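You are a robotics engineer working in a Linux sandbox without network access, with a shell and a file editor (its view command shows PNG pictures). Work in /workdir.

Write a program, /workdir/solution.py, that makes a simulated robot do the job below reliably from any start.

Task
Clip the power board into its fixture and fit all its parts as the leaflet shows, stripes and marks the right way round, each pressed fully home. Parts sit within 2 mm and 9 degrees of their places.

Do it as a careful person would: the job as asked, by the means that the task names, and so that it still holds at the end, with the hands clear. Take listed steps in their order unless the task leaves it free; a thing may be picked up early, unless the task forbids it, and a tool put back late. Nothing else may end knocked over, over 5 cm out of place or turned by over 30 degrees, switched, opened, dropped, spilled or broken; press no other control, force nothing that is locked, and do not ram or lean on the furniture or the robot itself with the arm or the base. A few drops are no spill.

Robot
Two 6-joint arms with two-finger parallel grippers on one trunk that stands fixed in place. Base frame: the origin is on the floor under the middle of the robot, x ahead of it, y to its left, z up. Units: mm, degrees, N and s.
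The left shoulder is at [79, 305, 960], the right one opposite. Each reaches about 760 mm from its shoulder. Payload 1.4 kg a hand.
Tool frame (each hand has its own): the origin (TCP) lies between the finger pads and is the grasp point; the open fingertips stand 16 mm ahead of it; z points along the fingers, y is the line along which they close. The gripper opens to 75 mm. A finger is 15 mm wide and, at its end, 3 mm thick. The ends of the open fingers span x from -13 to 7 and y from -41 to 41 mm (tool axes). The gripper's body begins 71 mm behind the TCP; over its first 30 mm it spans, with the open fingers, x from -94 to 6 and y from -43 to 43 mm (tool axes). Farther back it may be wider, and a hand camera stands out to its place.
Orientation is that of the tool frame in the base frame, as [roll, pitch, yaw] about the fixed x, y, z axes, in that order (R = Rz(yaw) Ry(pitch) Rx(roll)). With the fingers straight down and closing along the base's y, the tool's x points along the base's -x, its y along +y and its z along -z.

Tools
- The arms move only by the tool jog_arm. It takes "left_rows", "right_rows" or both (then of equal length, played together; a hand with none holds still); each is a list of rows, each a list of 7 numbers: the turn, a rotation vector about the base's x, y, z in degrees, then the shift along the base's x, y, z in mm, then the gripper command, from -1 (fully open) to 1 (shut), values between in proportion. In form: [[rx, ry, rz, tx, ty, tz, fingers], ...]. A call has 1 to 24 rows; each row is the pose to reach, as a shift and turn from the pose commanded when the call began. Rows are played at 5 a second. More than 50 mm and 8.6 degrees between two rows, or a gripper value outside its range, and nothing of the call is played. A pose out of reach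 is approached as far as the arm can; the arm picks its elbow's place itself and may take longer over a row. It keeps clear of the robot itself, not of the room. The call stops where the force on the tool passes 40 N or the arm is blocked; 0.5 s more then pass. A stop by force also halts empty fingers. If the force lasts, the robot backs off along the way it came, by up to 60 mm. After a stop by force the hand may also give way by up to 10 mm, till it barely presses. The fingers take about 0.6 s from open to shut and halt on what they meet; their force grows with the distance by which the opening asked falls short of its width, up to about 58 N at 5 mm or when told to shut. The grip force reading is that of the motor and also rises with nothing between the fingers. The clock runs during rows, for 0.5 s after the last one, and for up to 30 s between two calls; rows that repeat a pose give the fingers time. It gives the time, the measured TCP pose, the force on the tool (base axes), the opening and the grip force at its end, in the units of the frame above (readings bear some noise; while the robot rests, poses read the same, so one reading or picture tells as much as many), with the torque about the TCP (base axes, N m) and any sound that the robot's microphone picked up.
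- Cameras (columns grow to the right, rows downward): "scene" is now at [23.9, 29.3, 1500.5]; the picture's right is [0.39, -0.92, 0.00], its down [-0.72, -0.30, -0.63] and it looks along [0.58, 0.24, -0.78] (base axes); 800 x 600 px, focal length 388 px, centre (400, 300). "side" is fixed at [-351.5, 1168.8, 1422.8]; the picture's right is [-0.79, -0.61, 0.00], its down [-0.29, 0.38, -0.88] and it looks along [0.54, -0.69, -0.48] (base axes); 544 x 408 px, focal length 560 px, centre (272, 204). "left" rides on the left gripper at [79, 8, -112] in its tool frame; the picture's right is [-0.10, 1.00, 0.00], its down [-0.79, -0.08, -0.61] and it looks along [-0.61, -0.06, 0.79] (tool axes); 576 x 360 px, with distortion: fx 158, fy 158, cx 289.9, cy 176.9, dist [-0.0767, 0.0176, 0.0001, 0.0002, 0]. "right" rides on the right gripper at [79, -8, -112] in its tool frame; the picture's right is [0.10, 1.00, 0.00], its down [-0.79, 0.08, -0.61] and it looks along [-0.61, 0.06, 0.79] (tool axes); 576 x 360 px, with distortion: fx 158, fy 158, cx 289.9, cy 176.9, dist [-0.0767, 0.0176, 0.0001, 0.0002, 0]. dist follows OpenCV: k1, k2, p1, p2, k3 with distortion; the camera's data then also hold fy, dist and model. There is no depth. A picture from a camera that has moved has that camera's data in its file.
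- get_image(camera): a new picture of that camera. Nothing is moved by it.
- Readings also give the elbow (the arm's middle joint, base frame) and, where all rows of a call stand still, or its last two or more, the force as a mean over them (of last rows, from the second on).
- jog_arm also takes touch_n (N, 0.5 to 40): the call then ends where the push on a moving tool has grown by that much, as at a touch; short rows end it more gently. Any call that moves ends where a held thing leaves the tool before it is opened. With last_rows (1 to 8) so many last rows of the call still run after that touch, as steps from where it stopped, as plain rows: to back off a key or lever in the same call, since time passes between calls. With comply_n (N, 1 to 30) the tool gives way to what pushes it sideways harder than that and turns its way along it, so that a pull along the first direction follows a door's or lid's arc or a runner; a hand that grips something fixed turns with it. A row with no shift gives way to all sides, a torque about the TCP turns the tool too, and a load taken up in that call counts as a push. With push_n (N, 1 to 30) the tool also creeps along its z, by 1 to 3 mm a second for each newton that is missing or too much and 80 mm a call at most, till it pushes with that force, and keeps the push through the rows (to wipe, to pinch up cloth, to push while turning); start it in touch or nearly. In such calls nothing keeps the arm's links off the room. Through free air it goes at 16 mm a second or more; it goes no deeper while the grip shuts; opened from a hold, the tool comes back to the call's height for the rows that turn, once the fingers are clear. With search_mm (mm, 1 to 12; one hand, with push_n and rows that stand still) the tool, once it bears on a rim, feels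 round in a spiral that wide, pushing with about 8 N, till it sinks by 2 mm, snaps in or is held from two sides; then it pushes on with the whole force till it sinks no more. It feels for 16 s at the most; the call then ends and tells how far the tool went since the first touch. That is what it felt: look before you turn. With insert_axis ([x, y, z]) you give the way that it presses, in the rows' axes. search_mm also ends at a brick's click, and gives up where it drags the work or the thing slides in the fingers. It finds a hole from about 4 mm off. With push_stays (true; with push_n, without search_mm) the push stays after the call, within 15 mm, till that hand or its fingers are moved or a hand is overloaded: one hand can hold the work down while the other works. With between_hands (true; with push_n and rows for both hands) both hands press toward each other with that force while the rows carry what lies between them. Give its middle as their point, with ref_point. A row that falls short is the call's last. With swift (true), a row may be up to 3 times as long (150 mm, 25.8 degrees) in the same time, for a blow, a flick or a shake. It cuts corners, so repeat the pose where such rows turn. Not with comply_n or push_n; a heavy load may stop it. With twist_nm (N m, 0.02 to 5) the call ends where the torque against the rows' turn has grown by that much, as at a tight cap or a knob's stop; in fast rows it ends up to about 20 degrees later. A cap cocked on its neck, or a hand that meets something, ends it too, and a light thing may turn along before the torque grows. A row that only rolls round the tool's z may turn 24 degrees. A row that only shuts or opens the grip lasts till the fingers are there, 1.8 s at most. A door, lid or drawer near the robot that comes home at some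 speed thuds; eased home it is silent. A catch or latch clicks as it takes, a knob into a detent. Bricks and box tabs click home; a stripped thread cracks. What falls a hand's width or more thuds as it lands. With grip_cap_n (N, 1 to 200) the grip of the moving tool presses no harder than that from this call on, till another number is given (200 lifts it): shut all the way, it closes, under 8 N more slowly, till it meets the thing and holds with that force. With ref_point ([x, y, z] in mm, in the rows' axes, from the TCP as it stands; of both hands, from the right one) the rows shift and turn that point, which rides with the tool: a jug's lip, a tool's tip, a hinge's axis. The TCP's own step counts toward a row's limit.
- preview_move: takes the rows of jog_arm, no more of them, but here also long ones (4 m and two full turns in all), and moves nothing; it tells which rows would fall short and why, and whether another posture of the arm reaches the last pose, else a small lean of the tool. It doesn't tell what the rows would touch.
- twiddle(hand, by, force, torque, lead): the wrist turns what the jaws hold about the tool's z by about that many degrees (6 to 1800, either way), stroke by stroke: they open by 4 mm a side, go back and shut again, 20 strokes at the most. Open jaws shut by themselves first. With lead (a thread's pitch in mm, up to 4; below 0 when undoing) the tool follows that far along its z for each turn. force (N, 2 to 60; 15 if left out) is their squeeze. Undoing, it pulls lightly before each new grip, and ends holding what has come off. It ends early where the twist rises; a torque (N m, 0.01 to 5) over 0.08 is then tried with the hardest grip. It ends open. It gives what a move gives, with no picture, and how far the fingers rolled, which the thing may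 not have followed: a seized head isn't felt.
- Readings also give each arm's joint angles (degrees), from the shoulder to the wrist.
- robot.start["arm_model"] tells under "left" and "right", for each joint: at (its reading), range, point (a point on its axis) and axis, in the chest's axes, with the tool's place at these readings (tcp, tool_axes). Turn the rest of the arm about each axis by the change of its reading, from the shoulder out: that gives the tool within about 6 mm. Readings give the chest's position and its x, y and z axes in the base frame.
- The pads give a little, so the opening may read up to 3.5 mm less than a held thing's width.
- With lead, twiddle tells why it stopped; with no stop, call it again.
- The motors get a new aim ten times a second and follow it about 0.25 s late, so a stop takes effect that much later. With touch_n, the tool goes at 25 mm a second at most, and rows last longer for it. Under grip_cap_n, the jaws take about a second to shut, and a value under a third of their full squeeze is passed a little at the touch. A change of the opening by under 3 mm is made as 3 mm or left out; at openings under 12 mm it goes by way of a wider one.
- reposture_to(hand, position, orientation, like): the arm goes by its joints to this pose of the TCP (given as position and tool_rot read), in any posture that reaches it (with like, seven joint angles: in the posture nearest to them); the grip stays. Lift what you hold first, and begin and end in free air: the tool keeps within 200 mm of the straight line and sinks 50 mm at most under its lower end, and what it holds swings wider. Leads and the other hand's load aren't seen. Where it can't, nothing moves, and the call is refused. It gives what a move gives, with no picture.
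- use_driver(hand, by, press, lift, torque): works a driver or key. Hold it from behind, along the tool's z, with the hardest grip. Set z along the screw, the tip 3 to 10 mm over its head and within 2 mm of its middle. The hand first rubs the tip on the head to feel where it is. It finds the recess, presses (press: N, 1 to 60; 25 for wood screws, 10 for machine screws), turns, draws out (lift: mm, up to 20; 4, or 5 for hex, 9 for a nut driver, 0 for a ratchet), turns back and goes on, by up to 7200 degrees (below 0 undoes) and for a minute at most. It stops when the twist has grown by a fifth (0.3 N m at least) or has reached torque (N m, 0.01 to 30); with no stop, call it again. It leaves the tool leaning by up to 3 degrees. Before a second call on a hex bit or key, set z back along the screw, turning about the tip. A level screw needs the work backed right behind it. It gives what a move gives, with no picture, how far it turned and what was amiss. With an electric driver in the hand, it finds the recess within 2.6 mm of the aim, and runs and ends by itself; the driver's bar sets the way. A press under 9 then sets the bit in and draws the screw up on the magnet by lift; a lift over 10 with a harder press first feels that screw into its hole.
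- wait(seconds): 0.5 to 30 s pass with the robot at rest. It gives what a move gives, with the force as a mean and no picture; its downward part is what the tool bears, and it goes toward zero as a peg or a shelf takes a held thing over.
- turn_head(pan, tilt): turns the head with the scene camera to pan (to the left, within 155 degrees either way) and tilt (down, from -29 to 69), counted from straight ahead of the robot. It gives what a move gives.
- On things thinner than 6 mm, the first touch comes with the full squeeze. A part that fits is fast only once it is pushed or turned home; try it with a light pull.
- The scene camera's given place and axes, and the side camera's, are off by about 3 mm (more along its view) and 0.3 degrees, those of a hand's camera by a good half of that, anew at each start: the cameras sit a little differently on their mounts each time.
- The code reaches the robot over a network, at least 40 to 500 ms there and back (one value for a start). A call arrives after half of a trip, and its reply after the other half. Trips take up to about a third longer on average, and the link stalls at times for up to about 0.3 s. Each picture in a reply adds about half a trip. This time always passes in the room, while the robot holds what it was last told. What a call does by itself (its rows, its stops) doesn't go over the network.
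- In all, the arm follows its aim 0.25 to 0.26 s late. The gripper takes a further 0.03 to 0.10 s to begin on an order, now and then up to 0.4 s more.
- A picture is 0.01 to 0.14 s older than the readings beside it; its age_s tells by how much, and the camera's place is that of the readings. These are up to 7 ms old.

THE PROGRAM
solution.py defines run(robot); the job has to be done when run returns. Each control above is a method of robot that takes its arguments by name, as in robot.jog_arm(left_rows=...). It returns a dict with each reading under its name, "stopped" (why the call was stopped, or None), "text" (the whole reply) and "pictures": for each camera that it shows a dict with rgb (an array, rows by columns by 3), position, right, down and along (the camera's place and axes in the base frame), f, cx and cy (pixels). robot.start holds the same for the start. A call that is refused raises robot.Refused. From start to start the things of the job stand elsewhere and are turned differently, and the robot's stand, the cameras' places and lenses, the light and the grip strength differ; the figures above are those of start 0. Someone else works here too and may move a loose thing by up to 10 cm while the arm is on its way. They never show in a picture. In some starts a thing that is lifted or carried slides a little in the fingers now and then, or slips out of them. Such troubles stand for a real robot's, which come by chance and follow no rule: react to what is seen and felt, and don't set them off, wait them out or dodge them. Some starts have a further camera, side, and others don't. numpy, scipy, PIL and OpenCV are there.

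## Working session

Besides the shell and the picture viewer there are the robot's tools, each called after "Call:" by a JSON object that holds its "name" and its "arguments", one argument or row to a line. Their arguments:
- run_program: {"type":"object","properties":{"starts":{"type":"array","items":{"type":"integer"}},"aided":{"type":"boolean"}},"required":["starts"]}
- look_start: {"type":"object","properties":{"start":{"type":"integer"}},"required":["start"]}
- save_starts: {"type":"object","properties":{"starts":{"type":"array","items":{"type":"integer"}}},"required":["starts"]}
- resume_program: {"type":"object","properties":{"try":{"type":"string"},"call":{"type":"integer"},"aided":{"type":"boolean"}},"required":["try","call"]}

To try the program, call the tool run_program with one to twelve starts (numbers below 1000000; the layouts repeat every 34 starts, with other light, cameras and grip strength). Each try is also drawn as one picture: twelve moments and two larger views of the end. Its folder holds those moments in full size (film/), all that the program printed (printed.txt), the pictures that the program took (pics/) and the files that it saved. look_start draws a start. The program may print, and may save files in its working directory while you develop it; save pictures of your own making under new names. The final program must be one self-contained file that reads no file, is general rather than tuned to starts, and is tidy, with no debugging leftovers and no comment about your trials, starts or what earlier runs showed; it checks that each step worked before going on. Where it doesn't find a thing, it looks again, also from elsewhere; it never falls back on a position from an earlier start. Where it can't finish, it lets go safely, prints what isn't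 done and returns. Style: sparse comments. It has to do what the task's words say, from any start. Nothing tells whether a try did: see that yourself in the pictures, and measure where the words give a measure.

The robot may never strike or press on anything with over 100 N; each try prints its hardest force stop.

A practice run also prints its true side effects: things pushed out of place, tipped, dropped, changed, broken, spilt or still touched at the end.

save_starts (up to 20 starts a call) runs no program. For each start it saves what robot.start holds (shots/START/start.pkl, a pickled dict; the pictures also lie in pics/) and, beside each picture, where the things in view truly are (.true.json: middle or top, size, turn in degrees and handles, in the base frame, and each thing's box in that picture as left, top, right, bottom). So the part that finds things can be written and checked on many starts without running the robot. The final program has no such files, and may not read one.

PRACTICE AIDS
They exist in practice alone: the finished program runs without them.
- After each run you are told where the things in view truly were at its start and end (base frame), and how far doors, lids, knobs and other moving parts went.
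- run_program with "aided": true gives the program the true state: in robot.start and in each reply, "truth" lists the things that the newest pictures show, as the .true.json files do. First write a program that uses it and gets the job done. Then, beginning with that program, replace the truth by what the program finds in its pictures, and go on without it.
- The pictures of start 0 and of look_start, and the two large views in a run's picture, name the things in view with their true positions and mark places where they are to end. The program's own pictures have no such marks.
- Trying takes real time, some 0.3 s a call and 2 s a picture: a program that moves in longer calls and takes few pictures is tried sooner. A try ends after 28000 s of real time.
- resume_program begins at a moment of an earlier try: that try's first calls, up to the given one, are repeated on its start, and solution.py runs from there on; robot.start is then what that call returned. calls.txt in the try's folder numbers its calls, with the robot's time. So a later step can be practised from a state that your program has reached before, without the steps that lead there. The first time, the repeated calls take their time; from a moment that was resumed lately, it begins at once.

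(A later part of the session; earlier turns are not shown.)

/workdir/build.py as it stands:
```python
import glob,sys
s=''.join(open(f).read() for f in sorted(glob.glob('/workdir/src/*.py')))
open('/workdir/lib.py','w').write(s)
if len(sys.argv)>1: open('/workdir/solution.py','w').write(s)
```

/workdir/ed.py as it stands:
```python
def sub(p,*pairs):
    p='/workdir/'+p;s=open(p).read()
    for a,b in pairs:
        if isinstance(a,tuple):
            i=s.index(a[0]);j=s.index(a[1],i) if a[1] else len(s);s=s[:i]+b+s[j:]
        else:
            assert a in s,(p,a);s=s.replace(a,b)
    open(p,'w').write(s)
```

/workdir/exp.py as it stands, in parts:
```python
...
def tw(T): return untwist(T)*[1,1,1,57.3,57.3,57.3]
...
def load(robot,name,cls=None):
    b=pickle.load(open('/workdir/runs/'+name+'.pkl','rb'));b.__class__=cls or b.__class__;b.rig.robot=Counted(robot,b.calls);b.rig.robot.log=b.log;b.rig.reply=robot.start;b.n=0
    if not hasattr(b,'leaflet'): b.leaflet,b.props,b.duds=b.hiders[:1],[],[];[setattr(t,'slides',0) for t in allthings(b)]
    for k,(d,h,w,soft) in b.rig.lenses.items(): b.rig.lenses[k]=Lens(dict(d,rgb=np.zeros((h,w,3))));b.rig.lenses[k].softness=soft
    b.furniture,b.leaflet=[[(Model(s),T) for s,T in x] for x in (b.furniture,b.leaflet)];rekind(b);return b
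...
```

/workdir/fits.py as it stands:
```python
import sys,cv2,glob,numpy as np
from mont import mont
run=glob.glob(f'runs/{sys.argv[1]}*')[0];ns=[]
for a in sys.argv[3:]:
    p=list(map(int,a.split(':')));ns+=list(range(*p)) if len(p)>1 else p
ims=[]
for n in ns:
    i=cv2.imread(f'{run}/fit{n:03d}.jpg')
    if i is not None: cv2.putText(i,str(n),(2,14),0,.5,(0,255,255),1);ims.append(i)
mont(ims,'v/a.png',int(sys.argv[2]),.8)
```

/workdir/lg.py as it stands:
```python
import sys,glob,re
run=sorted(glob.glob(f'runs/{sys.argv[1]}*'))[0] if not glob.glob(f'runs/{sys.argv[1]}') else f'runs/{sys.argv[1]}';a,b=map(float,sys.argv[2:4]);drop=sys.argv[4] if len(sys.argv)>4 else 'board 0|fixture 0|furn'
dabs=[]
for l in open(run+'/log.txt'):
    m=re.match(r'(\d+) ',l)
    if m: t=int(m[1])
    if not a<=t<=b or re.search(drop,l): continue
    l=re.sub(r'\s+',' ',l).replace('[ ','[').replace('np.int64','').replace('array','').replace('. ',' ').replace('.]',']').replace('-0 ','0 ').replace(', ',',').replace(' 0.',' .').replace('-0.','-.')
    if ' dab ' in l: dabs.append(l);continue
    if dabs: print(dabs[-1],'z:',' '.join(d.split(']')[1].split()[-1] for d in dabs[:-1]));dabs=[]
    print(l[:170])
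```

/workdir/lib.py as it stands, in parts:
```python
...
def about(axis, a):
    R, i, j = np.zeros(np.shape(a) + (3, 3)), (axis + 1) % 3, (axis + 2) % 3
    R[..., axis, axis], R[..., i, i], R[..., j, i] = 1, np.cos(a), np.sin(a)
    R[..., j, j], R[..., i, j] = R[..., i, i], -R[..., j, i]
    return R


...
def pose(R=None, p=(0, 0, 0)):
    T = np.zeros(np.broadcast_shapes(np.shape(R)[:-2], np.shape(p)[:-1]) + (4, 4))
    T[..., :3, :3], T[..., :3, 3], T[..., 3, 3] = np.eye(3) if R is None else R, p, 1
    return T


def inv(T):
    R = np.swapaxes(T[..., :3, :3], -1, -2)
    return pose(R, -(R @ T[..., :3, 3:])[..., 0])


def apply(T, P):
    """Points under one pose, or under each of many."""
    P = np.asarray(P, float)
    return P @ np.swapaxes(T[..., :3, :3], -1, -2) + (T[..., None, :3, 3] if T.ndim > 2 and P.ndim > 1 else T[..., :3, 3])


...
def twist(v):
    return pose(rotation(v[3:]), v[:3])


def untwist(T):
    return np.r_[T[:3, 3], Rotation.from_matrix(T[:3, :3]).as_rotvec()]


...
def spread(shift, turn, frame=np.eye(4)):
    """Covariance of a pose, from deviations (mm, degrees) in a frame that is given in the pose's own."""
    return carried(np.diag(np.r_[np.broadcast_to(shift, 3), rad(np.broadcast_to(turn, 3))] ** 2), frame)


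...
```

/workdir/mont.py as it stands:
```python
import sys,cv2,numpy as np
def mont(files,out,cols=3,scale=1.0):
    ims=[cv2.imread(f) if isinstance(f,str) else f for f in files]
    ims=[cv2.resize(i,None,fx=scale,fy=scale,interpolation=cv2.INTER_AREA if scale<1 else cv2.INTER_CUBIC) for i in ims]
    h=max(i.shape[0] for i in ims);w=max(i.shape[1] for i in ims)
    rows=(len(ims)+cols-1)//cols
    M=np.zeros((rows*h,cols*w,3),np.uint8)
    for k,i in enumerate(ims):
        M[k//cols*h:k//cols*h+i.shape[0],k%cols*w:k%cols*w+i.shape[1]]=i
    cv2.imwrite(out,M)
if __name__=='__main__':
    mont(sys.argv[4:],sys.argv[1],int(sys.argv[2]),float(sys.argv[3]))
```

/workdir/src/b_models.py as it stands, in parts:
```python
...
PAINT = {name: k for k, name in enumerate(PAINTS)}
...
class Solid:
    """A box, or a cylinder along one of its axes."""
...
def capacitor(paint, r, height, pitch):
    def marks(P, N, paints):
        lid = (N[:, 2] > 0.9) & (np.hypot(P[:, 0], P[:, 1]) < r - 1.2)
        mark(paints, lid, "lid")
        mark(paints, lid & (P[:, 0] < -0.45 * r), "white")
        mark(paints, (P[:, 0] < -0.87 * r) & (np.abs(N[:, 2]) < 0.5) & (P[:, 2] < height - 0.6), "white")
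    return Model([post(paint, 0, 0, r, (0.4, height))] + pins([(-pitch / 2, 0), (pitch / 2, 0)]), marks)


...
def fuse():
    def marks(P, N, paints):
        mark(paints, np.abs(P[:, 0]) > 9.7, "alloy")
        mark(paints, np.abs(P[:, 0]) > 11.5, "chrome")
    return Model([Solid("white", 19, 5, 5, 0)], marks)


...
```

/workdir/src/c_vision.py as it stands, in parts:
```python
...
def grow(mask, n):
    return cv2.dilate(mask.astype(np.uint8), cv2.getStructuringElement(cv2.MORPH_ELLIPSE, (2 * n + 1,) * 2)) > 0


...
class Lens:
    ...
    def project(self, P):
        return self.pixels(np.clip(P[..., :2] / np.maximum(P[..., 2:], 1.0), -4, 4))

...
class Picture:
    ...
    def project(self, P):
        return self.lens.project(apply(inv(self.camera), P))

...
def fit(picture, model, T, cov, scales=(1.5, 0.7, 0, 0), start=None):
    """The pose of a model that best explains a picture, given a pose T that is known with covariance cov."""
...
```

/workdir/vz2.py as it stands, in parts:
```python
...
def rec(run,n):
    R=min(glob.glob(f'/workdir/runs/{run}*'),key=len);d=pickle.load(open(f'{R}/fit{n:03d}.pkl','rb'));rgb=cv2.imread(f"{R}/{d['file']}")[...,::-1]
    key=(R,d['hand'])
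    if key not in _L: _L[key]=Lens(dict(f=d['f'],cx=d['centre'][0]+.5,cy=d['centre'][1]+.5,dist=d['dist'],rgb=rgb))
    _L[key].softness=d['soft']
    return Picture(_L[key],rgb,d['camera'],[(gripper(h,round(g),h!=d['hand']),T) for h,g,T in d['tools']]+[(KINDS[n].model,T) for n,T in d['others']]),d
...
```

View /workdir/v/a.png

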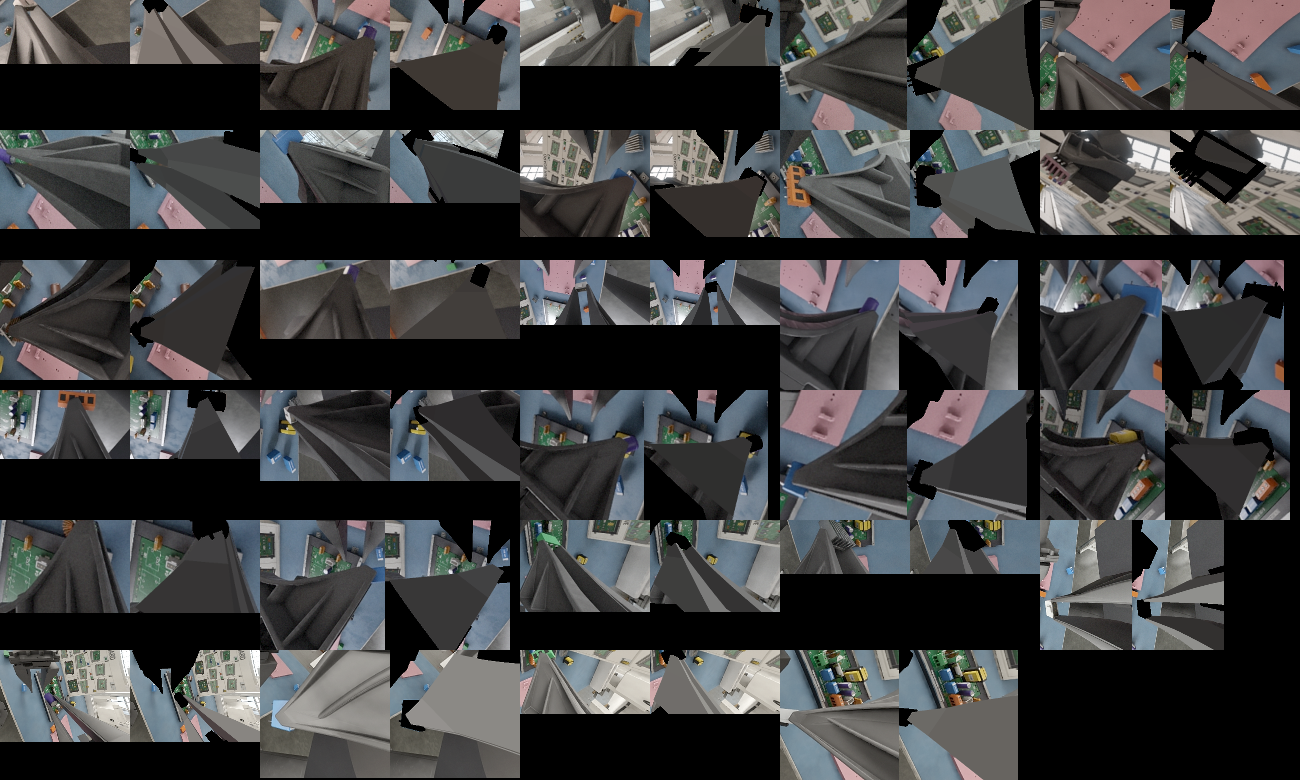

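```bash
cd /workdir && awk '$1>=1850 && $1<=1965' runs/048_start136/log.txt | sed 's/  */ /g; s/\[ /[/g' | cut -c1-90 | grep -v "press"; python lg.py 048_start145 2215 2400 'board 0|fixture 0|furn|shift|weigh|press 0|press [128]|sits True|choke|fuse|relay|small|way|header|transf|regul' | cut -c1-110
```

```text
1858 see 382 r board 0.66 437 0.5 
1858 see 383 r relay 0.32 -63 0.49 |T -1 -0 0 y0 t0
1858 see 384 r relay 0.68 22 0.95 |T -1 -0 0 y0 t0
1858 shift 13.89
1868 see 385 r board 0.55 -260 0.22 
1868 dab 1 [-3.5 0. 0. ] [-5.9 2.5 -0. 9.1] 7.2
1876 see 386 r board 0.58 -230 0.21 
1876 dab 2 [1.6 -1.8 -0. ] [1.5 -6.9 0.1 11.6] 7.2
1885 see 387 r board 0.63 -167 0.16 
1885 dab 3 [1. 1.1 -0.1] [-0.3 -0.9 -0. 4.9] 7.2
1890 see 388 r board 0.51 -234 -0.02 
1898 see 389 r board 0.63 -168 0.15 
1898 dab 4 [1.1 1. -0.1] [-0.8 3.3 -0.1 4.1] 7.2
1904 see 390 r board 0.45 -200 -0.06 
1912 see 391 r board 0.59 -81 0.31 
1912 dab 5 [1.2 0.1 -0. ] [2.5 -11.4 0.1 6.6] 7.2
1920 see 392 r board 0.58 -220 0.22 
1920 dab 6 [0.7 2.6 -0.1] [0.5 2.2 0.1 10.2] 7.2
1925 see 393 r board 0.65 -40 0.3 
1925 dab 7 [0.5 2. -0.1] [2.2 -9.8 0.3 7.3] 7.2
1932 see 394 r board 0.74 -50 0.04 
1932 dab 8 [0. 4.2 -0.1] [-1.4 -5.6 -0.1 7.5] 7.2
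1939 TROUBLE the right hand doesn't get to where it should @insert.push_home.dab [-74 11 8
1941 plan relay 0.34 inf None
1943 see 395 r board 0.71 379 0.43 
1943 see 396 r relay 0.72 54 0.95 |T -1 0 0 y-1 t-1
1943 see 397 r relay 0.8 57 0.94 |T -1 0 0 y-1 t-1
1943 shift 1.83
1956 see 398 r board 0.69 -19 0.33 
1956 dab 1 [-3.5 0. 0. ] [-4.3 -9.1 0.3 6.2] 6.23
1962 see 399 r board 0.69 -12 0.3 
1962 dab 2 [0.6 6.4 -0.2] [-1.1 -1. 0.3 7.4] 7.2
2218 see 570 r large cap .95 196 .98 [0 0 0 0 1 -1] |T 0 0 -2 y-20 t0 
2218 see 571 l large cap .65 41 .93 [0 0 0 2 0 0] |T 0 0 -2 y-20 t2 
2218 see 572 l large cap .64 40 .93 [0 0 0 2 0 0] |T 0 0 -2 y-20 t2 
2238 see 574 r large cap .81 236 .89 [2 2 -1 0 0 2] |T -1 0 -2 y-20 t-2 
2238 see 575 l large cap .52 12 .92 [0 0 0 0 0 0] |T -2 0 -2 y-20 t-2 
2238 see 576 l large cap .63 51 .92 [0 0 0 0 0 0] |T -2 0 -2 y-20 t-2 
2238 gauged [-1.7 2 38.8 -168.8 48.7 21.9] moved [-.4 .2 .2 1.6 .5 1.2] 
2238 plan large capacitor .15 inf None 
2249 see 578 l large cap .85 114 .7 |T 1 1 -2 y-20 t-1 
2249 see 579 l large cap .75 94 .69 |T 1 1 -2 y-20 t-1 
2286 dab 6 [0 -.5 .2] [-.3 -1 .2 1.5] 4.54  z: 3.9 4.6 4.5 4.5 4.5
2291 press 31 [1.3 -.5 27.2] [-69.5 34.7 3.9] 
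2292 press 35 [-.1 .6 32.7] [-69.2 32.6 -.7] 
2301 dab 7 [0 -.7 0 ] [1 -1.5 .1 1.1] 4.54  z: 
2306 press 31 [1.8 -.1 29.8] [-68.2 32.3 -.3] 
2308 press 35 [-1.6 .6 30.5] [-67.8 31.5 -.6] 
2333 press 31 [2.6 1.6 19.4] 
2334 press 35 [1.7 1.3 23.6] 
2339 see 591 l large cap .7 -5 .04 |T -19 -15 5 y-71 t-90 
2339 sits False 12 [-1.3 -1.8 -1.6 -4.6 -1 -2.6] 40 
2342 see 593 l large cap .08 -440 -.8 |T -19 -15 5 y-71 t-90 
2342 sits False 12 [-1.8 .1 1.7 -2.2 -.9 1.5] 40 
2344 see 595 l large cap .08 -481 -.81 |T -19 -15 5 y-71 t-90 
2344 sits False 12 [-2.2 -.1 .9 -1.7 .9 2.5] 40 
2344 ?? ['right hand would fall short: row 23,24 (row 23: the arm would meet the other arm; short by 37.0 mm a
2344 ?? ['right hand would fall short: row 22,23,24 (row 22: the arm would meet the other arm; short by 12.0 m
2344 ?? ['right hand would fall short: row 23,24 (row 23: the arm would meet the other arm; short by 18.0 mm a
2344 ?? ['right hand would fall short: row 23,24 (row 23: the arm would meet the other arm; short by 24.0 mm a
2358 see 597 r large cap .3 -71 .37 |T -19 -15 5 y-71 t-90 
2358 sits False 12 [-1.2 -2.3 -.8 -5.2 2.2 -3.1] 40 
2361 see 599 r large cap .35 -119 .35 |T -19 -15 5 y-71 t-90 
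2361 sits False 12 [-5.8 -1.3 -2.6 -3.7 8.4 -4.6] 40 
2361 TROUBLE the large capacitor doesn't sit right @fill.fit_part.insert 
2372 see 600 l large cap .21 -439 -.11 [0 0 0 0 0 0] |T -19 -15 5 y-71 t-90 
2372 see 601 l large cap .11 -379 -.63 [0 0 0 0 0 0] |T -19 -15 5 y-71 t-90 
2372 FAILED cap 
```

```bash
cd /workdir && rm -f v/*; python fits.py 048_start136 3 382 385 398; cp v/a.png v/b.png; python lg.py 048_start145 2088 2216 'board 0|fixture 0|furn|shift|sits True|choke|fuse|relay|small|way|header|transf|regul' | cut -c1-90; python fits.py 048_start145 3 558 560 562 567 570 574; python - <<'E'
import cv2,numpy as np,pickle
a=cv2.imread('/workdir/v/a.png');b=cv2.imread('/workdir/v/b.png')
r=pickle.load(open('/workdir/runs/048_start136/fit385.pkl','rb'));s=cv2.imread('/workdir/runs/048_start136/'+r['file'])[::-1,::-1]
r2=pickle.load(open('/workdir/runs/048_start145/fit588.pkl','rb'));s=np.hstack([s,cv2.imread('/workdir/runs/048_start145/'+r2['file'])[::-1,::-1]]);print(r['camera'][:3,3])
W=max(i.shape[1] for i in (a,b,s));cv2.imwrite('/workdir/v/c.jpg',np.vstack([np.pad(i,((0,0),(0,W-i.shape[1]),(0,0))) for i in (s,b,a)]))
E
```

```text
2088 see 537 r large cap .76 158 .78 |T 1 0 -1 y0 t-1 
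2088 == 20 fit the large capacitor call 1258 cpu 375 MB 443 
2099 weigh 4 [(0,0,94),(3,-35,94),(1,-51,107),(2,-57,85)] 
2099 see 538 l large cap .75 75 .9 [2 0 0 -1 -2 0] |T 6 2 -1 y146 t-2 
2102 weigh 3 [(1,-38,150),(0,0,48),(2,-36,59)] 
2102 see 539 l large cap .79 152 .89 [1 0 0 0 -2 4] |T 6 2 -2 y-32 t-1 
2106 see 540 l large cap .36 -113 .8 [0 0 0 0 0 0] |T 6 2 -2 y-32 t-1 
2106 see 541 l large cap .34 -155 .75 [0 0 0 0 0 0] |T 6 2 -2 y-32 t-1 
2106 ident 542 [433.6 237.6] large ca 1793 M0.29 m0.60 p0.84 | 
2106 weigh 24 [(18,0,128),(23,0,19),(6,0,13),(12,0,-5)] 
2106 plan large capacitor 2.17 right ((25),([-6.2,3.8,-2.2,10.2,36.1,-30.6])) 
2136 see 543 r large cap .91 124 .74 [-1 -1 1 -2 1 -1] |T 2 0 -1 y-31 t0 
2139 see 544 r large cap .94 273 .74 [0 1 0 0 0 0] |T 2 1 -1 y-31 t0 
2145 seize right True 23.4 25 [-.7 -1.2 0 .2 -.1 0 ] 
2154 weigh 24 [(4,-50,183),(5,-50,183),(6,-50,170),(3,-50,169)] 
2154 see 547 l large cap .66 176 .91 [0 0 0 -1 0 2] |T 0 -1 -2 y22 t0 
2154 weigh 7 [(0,0,1),(4,0,-2),(5,-12,1),(3,-13,-2)] 
2154 see 548 r large cap .61 3 .91 [0 1 0 0 0 0] |T 1 -1 -1 y22 t0 
2154 see 549 r large cap .53 2 .91 [0 1 0 0 0 0] |T 1 -1 -1 y22 t0 
2170 weigh 7 [(0,0,189),(4,0,154),(1,-33,153),(2,-41,149)] 
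2170 see 552 l large cap .56 92 .94 [1 0 0 1 0 3] |T 1 0 -1 y-8 t-1 
2170 weigh 2 [(0,0,-1),(1,-35,1)] 
2170 see 553 r large cap .24 -3 .75 [0 0 0 0 0 0] |T 1 0 -1 y-8 t-1 
2170 weigh 2 [(0,0,10),(1,-32,13)] 
2170 see 554 r large cap .57 0 .73 [0 0 0 0 0 0] |T 1 0 -1 y-8 t-1 
2170 see 555 r large cap .55 0 .73 [0 0 0 0 0 0] |T 1 0 -1 y-8 t-1 
2178 weigh 2 [(0,0,85),(1,-30,96)] 
2178 see 557 l large cap .51 88 .96 [1 0 0 0 -1 -1] |T 1 1 1 y-8 t1 
2178 weigh 2 [(0,0,119),(1,-18,125)] 
2178 see 558 r large cap .92 122 .7 [0 -1 0 0 0 0] |T 1 1 1 y-8 t0 
2178 see 559 r large cap .91 119 .71 [0 -1 0 0 0 0] |T 1 1 1 y-8 t0 
2178 gauged [4.6 1.6 -3 49.3 11 -148.7] moved [-1.7 .5 -.3 .6 -.4 123.8] 
2178 plan large capacitor inf 1.48 None 
2188 see 560 r large cap .31 0 .85 |T 0 1 -1 y-17 t0 
2188 see 561 r large cap .12 0 .86 |T 0 1 -1 y-17 t0 
2188 see 563 l large cap .71 125 .87 [0 1 0 0 0 1] |T 1 1 -1 y-16 t0 
2190 see 565 l large cap .58 82 .9 [0 0 -1 0 0 1] |T 2 0 -2 y-14 t0 
2191 see 567 l large cap .65 123 .91 [0 0 -1 0 0 1] |T 2 -1 -2 y-12 t1 
2196 seize left True 23.4 25 [0.1 .3 -.1 .1 0 0 ] 
[306.16178485 165.74700618 783.59588479]
```

View /workdir/v/c.jpg

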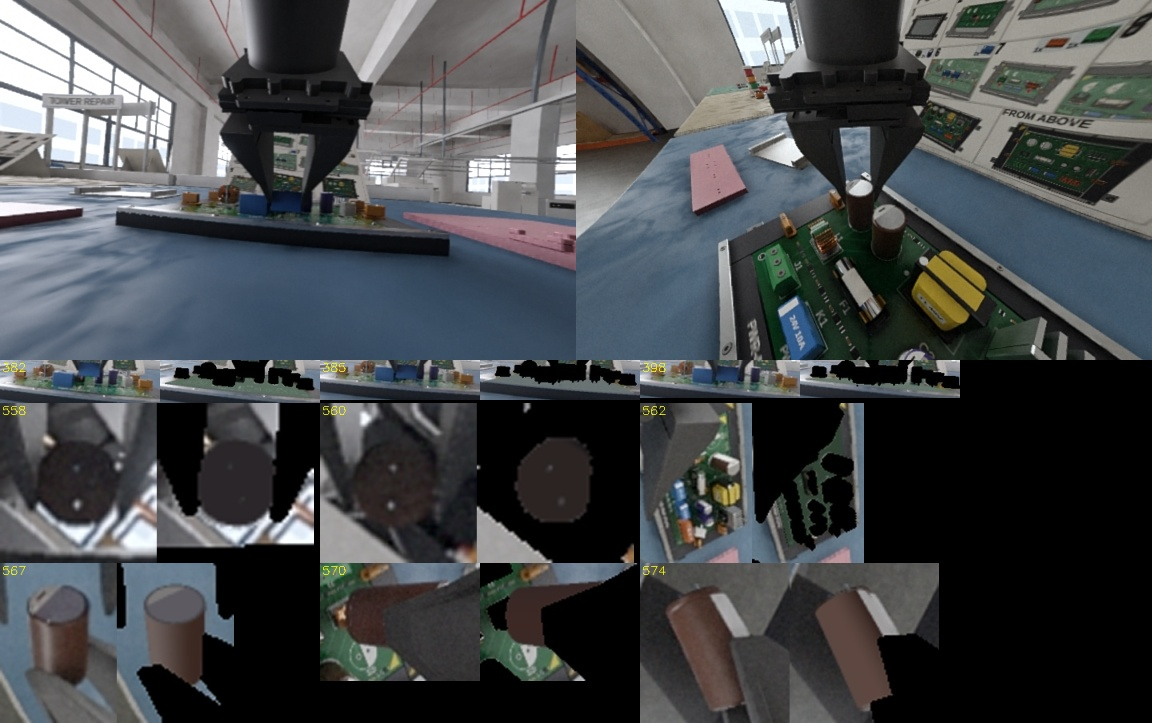

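```bash
cd /workdir && grep -n "^class Comparison" -A100 src/c_vision.py | sed -n 1,104p | cut -d- -f2- | cut -c1-170; cat > t98.py <<'E'
from vz2 import *
for run,ns in (('048_start145',(557,558,563,567,570,574,575,578)),('048_start136',(186,187,192,196,197,201,202,205,209,227,230,234))):
    for n in ns:
        P,r=rec(run,n);model=KINDS[r['name']].model;c=spread(1.5,(2,2,.1),pose(None,model.middle))
        g=np.array([fit(P,model,r['T']@pose(rz(rad(a))),c,(.7,0,0)).gain for a in range(-30,31,10)])
        f=fit(P,model,r['T'],spread(1.5,(2,2,20),pose(None,model.middle)),(.7,0,0,0))
        print(n,r['hand'][0],r['held'] and r['held'][0],r['off'].split()[-2],(g-g.max()).round().astype(int),'free',tw(inv(r['T'])@f.T)[5].round(),'sd',deg(f.cov[5,5]**.5).round(1),'up',r['T'][2,2].round(1))
E
python t98.py
```

```text
191:class Comparison:
    """A drawing laid over a picture, with its colours adapted to the light."""

    def __init__(self, picture, model, T, scale, fine=2):
        self.lens, self.T = picture.lens, inv(picture.camera) @ T
        self.box = u0, v0, u1, v1 = self.lens.window(self.T, model.box, int(6 + 4 * scale))
        self.count, self.cut = 0, np.s_[v0:v1, u0:u1]
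        if u1 - u0 < 8 or v1 - v0 < 8:
            return
        drawing = Drawing(self.lens, model, self.T, self.box, fine)
        inside = drawing.cover > 0
        if inside.sum() < 10:
            return
        self.seen = seen = picture.rgb[self.cut].astype(np.float32)
        depth = fill_in(drawing.depth[..., None], inside)[..., 0]
        free = ~grow(nearest(picture, self.box) < np.where(inside, depth, np.inf), 1 + int(scale > 1))
        soft = self.lens.softness
        ground = fill_in(seen, free & ~grow(inside, int(round(1 + soft + 1.5 * scale))), 1.5 + scale)
        layers, cover = blur(drawing.layers, soft), blur(drawing.cover, soft)[..., None]
        behind = ground * (1 - cover)
        region = free & (cover[..., 0] > 0.02)
        self.visible = (free & inside).sum() / inside.sum()
        if region.sum() < 10:
            return
        A, b, usual = layers[region], (seen - behind)[region], drawing.colours(T[2, :3], ground[region].mean(0))
        guess = A @ usual
        usual *= np.clip((guess * b).sum() / (guess * guess).sum(), 0.5, 1.7)
        tie = (25 / LEEWAY[drawing.groups // 6]) ** 2 + (0.02 + 0.7 * scale ** 2) * (A * A).sum(0)
        self.tints = np.linalg.solve(A.T @ A + np.diag(tie), A.T @ b + tie[:, None] * usual).astype(np.float32)
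        self.drawn = behind + layers @ self.tints
        self.expected = behind + layers @ usual
        self.likely = self.expected + layers @ ((self.tints - usual) * np.isin(drawing.groups // 6, SHINY)[:, None]) * 0.6
        self.free, self.region, self.ground, self.groups = free, region, ground, drawing.groups

        weight, wide = free.astype(np.float32)[..., None], 2.2 + 2 * scale
        self.target, source = band(seen @ HUES, weight, scale, wide), band(self.drawn @ HUES, weight, scale, wide)
        own = layers @ self.tints
        gx, gy = (band((slope(own, k) - ground * slope(cover, k)) @ HUES, weight, scale, wide) for k in (0, 1))
        strength = (gx * gx + gy * gy).sum(2)
        use = grow(inside, int(2 + scale)) & ~grow(~free, 1)
        use[:2], use[-2:], use[:, :2], use[:, -2:] = False, False, False, False
        self.use, self.weight, self.wide = use, weight, wide
        self.trust = use * (1 - np.minimum((layers @ GLITTER[drawing.groups // 6]) ** 2, 0.87))
        if scale > 1.5:
            use = use & (np.add(*np.indices(use.shape)) % 2 == 0) & (np.arange(u1 - u0) % int(scale) == 0)
        if use.sum() > 3000:
            use = use & (strength > np.partition(strength[use], -3000)[-3000])
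        v, u = np.nonzero(use)
        self.count = len(u)
        self.points = apply(inv(self.T), self.lens.rays(self.box)[v, u] * depth[v, u, None])
        self.source, self.slope = source[v, u], np.stack([gx[v, u], gy[v, u]], -1)
        self.whole, self.shares = source, self.trust[v, u]

    def sample(self, T):
        uv = (self.lens.project(apply(T, self.points)) - self.box[:2]).astype(np.float32)
        return cv2.remap(self.target, uv[None, :, 0], uv[None, :, 1], cv2.INTER_CUBIC, borderMode=cv2.BORDER_REPLICATE)[0]

    def refine(self, prior, information, rounds=5):
        """Moves the model to fit; prior is its expected frame in the camera's."""
        T = self.T
        base = self.lens.project(apply(T, self.points))
        steps = np.r_[[0.05] * 3, [0.001] * 3]
        flow = np.stack([self.lens.project(apply(T @ twist(d), self.points)) - base for d in np.diag(steps)], -1) / steps
        J = np.einsum("ncu,nup->ncp", self.slope, flow)
        contrast = (self.slope ** 2).sum((1, 2))
        level = 0.5 * np.percentile(contrast, 80) + 4
        for _ in range(rounds):
            r = self.sample(T) - self.source
            miss = (r * r).sum(1)
            w = self.shares / (contrast + level) / (1 + miss / (2.5 * np.median(miss) + 0.3 * contrast + 10))
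            w *= min(1.0, 600 / len(w)) ** 0.5 / 0.6
            Jw = (J * w[:, None, None]).reshape(-1, 6)
            H = Jw.T @ J.reshape(-1, 6)
            step = -np.linalg.solve(H + information, Jw.T @ r.ravel() + information @ untwist(inv(prior) @ T))
            T = T @ twist(step)
        return T, H

    def verdict(self):
        """How well the edges match, how much they explain, and how much better than bare ground the colours do."""
        seen, drawn, likely = (band(img @ HUES, self.weight, 0.7, self.wide) for img in (self.seen, self.drawn, self.likely))
        ab, aa, bb = (((a * b).sum(2) * self.trust).sum() for a, b in ((seen, drawn), (seen, seen), (drawn, drawn)))
        self.gains = self.trust * sum((2 * squash(seen) * squash(img) - squash(img) ** 2).sum(2) for img in (drawn, likely)) / 2
        seen, expected, ground = (shades(blur(img, 1)) for img in (self.seen, self.expected, self.ground))
        miss, *bare = ((((a - b) ** 2).sum(2) * self.trust)[self.region].sum() for a, b in ((seen, expected), (seen, ground), (expected, ground)))
        return ab / math.sqrt(aa * bb + 1e-6), self.gains.sum(), 1 - (miss + 1) / (max(bare) + 1)


@dataclass
class Estimate:
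    T: np.ndarray
    cov: np.ndarray
    match: float = 0.0
    gain: float = 0.0
    presence: float = 0.0
    last: Comparison = None


def fit(picture, model, T, cov, scales=(1.5, 0.7, 0, 0), start=None):
    """The pose of a model that best explains a picture, given a pose T that is known with covariance cov."""
    information, prior = np.linalg.inv(cov), inv(picture.camera) @ T
    result = Estimate(T if start is None else start, cov)
557 l r y-8 [-136 -138  -76   -3   -8    0   -1] free -3.0 sd 0.8 up 0.2
558 r r y-8 [-8 -9 -8 -8 -5  0 -7] free 14.0 sd 1.9 up 0.2
563 l r y-16 [-33 -31 -25 -16  -6   0   0] free 23.0 sd 1.5 up 0.2
567 l r y-12 [-48 -56 -53 -33  -8  -3   0] free 19.0 sd 1.1 up 0.2
570 r l y-20 [-16  -1  -1  -1  -1  -1   0] free 2.0 sd 1.0 up 0.9
574 r l y-20 [-177 -189 -199    0  -17 -180 -269] free 15.0 sd 0.6 up 0.8
575 l l y-20 [-28 -37 -44 -40 -34 -39   0] free 17.0 sd 1.4 up 0.8
578 l l y-20 [-22 -22 -24 -19  -8   0  -3] free 15.0 sd 1.3 up 1.0
186 l r y-5 [ -87  -87  -53    0  -27  -93 -113] free -0.0 sd 0.9 up 0.2
187 r r y-4 [-173  -69  -29    0   -7  -35  -96] free 2.0 sd 1.8 up 0.2
192 l r y-7 [-11  -7  -3  -1   0  -4 -12] free 3.0 sd 3.0 up 0.7
196 r l y-24 [-2 -1 -1  0  0 -2 -4] free -26.0 sd 1.8 up 0.8
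197 l l y-24 [-6 -8 -6 -5 -4  0 -6] free 19.0 sd 2.5 up 0.8
201 r l y-18 [-197 -232 -170  -72    0  -45 -151] free 11.0 sd 1.0 up 0.6
202 l l y-17 [-12  -7  -3   0  -4 -16 -32] free 4.0 sd 2.1 up 0.7
205 r l y-9 [-117  -94  -55  -14    0  -34  -43] free 4.0 sd 1.5 up 0.7
209 l l y-10 [-5 -8 -6 -4  0 -2 -7] free 3.0 sd 2.1 up 1.0
227 r l y-13 [-6 -5 -1  0 -2 -3 -8] free 4.0 sd 1.5 up 0.8
230 r l y-17 [-6 -3 -1  0 -4 -1 -2] free 3.0 sd 1.5 up 0.7
234 r l y-12 [-2 -1  0  0 -1 -4 -6] free -5.0 sd 1.8 up 0.8
```

```bash
cd /workdir && grep -n "^class Model" -A8 src/b_models.py; grep -n "^def pins" -A3 src/b_models.py; grep -n "^SHINY\|^GLITTER\|^PAINT\|^NAMES" src/*.py; grep -n "^def mark" -A3 src/b_models.py; grep -n "^def about" -A3 src/a_geometry.py
```

```text
72:class Model:
73-    """Solids in a thing's own frame; marks(points, normals, paints) recolours spots on them."""
74-
75-    def __init__(self, solids, marks=None, ink=None):
76-        self.solids, self.marks, self.ink = solids, marks, ink
77-        corners = np.concatenate([s.corners for s in solids])
78-        self.box = Solid("black", *zip(corners.min(0), corners.max(0)))
79-
80-    def distance(self, P):
109:def pins(places):
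110-    return [post("metal", x, y, 0.55, (-PIN + 0.3, 0)) for x, y in places]
111-
112-
src/b_models.py:6:PAINTS = {
src/b_models.py:17:PAINT = {name: k for k, name in enumerate(PAINTS)}
src/b_models.py:20:GLITTER = np.array([{"copper": 0.92, "chrome": 4}.get(name, 0) for name in PAINTS], np.float32)
src/b_models.py:21:SHINY = PAINT["alloy"], PAINT["shade"]
102:def mark(paints, where, paint):
103-    paints[where] = PAINT[paint]
104-
105-
26:def about(axis, a):
27-    R, i, j = np.zeros(np.shape(a) + (3, 3)), (axis + 1) % 3, (axis + 2) % 3
28-    R[..., axis, axis], R[..., i, i], R[..., j, i] = 1, np.cos(a), np.sin(a)
29-    R[..., j, j], R[..., i, j] = R[..., i, i], -R[..., j, i]
```

```bash
cd /workdir && cat > e3.py <<'E'
from ed import sub
sub('src/b_models.py',
('''recolours spots on them."""

    def __init__(self, solids, marks=None, ink=None):
        self.solids, self.marks, self.ink = solids, marks, ink''','''recolours spots on them. A round thing has an axis."""

    def __init__(self, solids, marks=None, ink=None, axis=None):
        self.solids, self.marks, self.ink, self.axis = solids, marks, ink, axis'''),
("(pitch / 2, 0)]), marks)","(pitch / 2, 0)]), marks, axis=2)"),
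('[Solid("white", 19, 5, 5, 0)], marks)','[Solid("white", 19, 5, 5, 0)], marks, axis=0)'))
sub('src/c_vision.py',
("""        self.whole, self.shares = source, self.trust[v, u]

    def sample(self, T):
        uv = (self.lens.project(apply(T, self.points)) - self.box[:2]).astype(np.float32)
""","""        self.whole, self.shares, self.axis = source, self.trust[v, u], model.axis
        if self.axis is not None:
            stripe, pins = (drawing.layers @ (drawing.groups // 6 == PAINT[paint]) for paint in ("white", "metal"))
            border = grow(stripe > 0, 1 + int(scale)) & grow(drawing.cover - stripe - pins > 0.1, 1 + int(scale)) & inside
            self.spinning = (border | grow(pins > 0, 1) & ~grow(drawing.cover - pins > 0.1, 1) | (pins > 0))[v, u] & (self.axis == 2)

    def places(self, T):
        \"\"\"Where the drawn points go as the model moves; on a round thing, only stripe and pins follow the spin.\"\"\"
        P = self.points
        if self.axis is not None:
            P = np.where(self.spinning[:, None], P, P @ about(self.axis, untwist(inv(self.T) @ T)[3 + self.axis]))
        return self.lens.project(apply(T, P))

    def sample(self, T):
        uv = (self.places(T) - self.box[:2]).astype(np.float32)
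"""),
("""        base = self.lens.project(apply(T, self.points))
        steps = np.r_[[0.05] * 3, [0.001] * 3]
        flow = np.stack([self.lens.project(apply(T @ twist(d), self.points)) - base for""","""        base, steps = self.places(T), np.r_[[0.05] * 3, [0.001] * 3]
        flow = np.stack([self.places(T @ twist(d)) - base for"""))
E
python e3.py && python build.py && python t98.py | cut -d']' -f2 | paste - - - - ; grep -n "\.whole" src/*.py | head
```

```text
 free -1.0 sd 1.2 up 0.2	 free 18.0 sd 5.4 up 0.2	 free 11.0 sd 2.5 up 0.2	 free 24.0 sd 2.6 up 0.2
 free -0.0 sd 20.0 up 0.9	 free 5.0 sd 0.8 up 0.8	 free 23.0 sd 2.5 up 0.8	 free 19.0 sd 2.3 up 1.0
 free -0.0 sd 1.1 up 0.2	 free 2.0 sd 1.4 up 0.2	 free 1.0 sd 5.3 up 0.7	 free -9.0 sd 5.5 up 0.8
 free 16.0 sd 3.6 up 0.8	 free 10.0 sd 0.9 up 0.6	 free -1.0 sd 4.7 up 0.7	 free 5.0 sd 1.4 up 0.7
 free 10.0 sd 2.8 up 1.0	 free 9.0 sd 3.7 up 0.8	 free 6.0 sd 3.0 up 0.7	 free 5.0 sd 5.9 up 0.8
src/c_vision.py:242:        self.whole, self.shares, self.axis = source, self.trust[v, u], model.axis
src/g_find.py:16:        self.whole = (0, 0, picture.lens.width, picture.lens.height)
src/g_find.py:17:        self.free = ~grow(np.isfinite(nearest(picture, self.whole)), 2)
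src/g_find.py:35:        return self.warp(np.isfinite(nearest(replace(self.source, others=things), self.whole))) > 0.5
```

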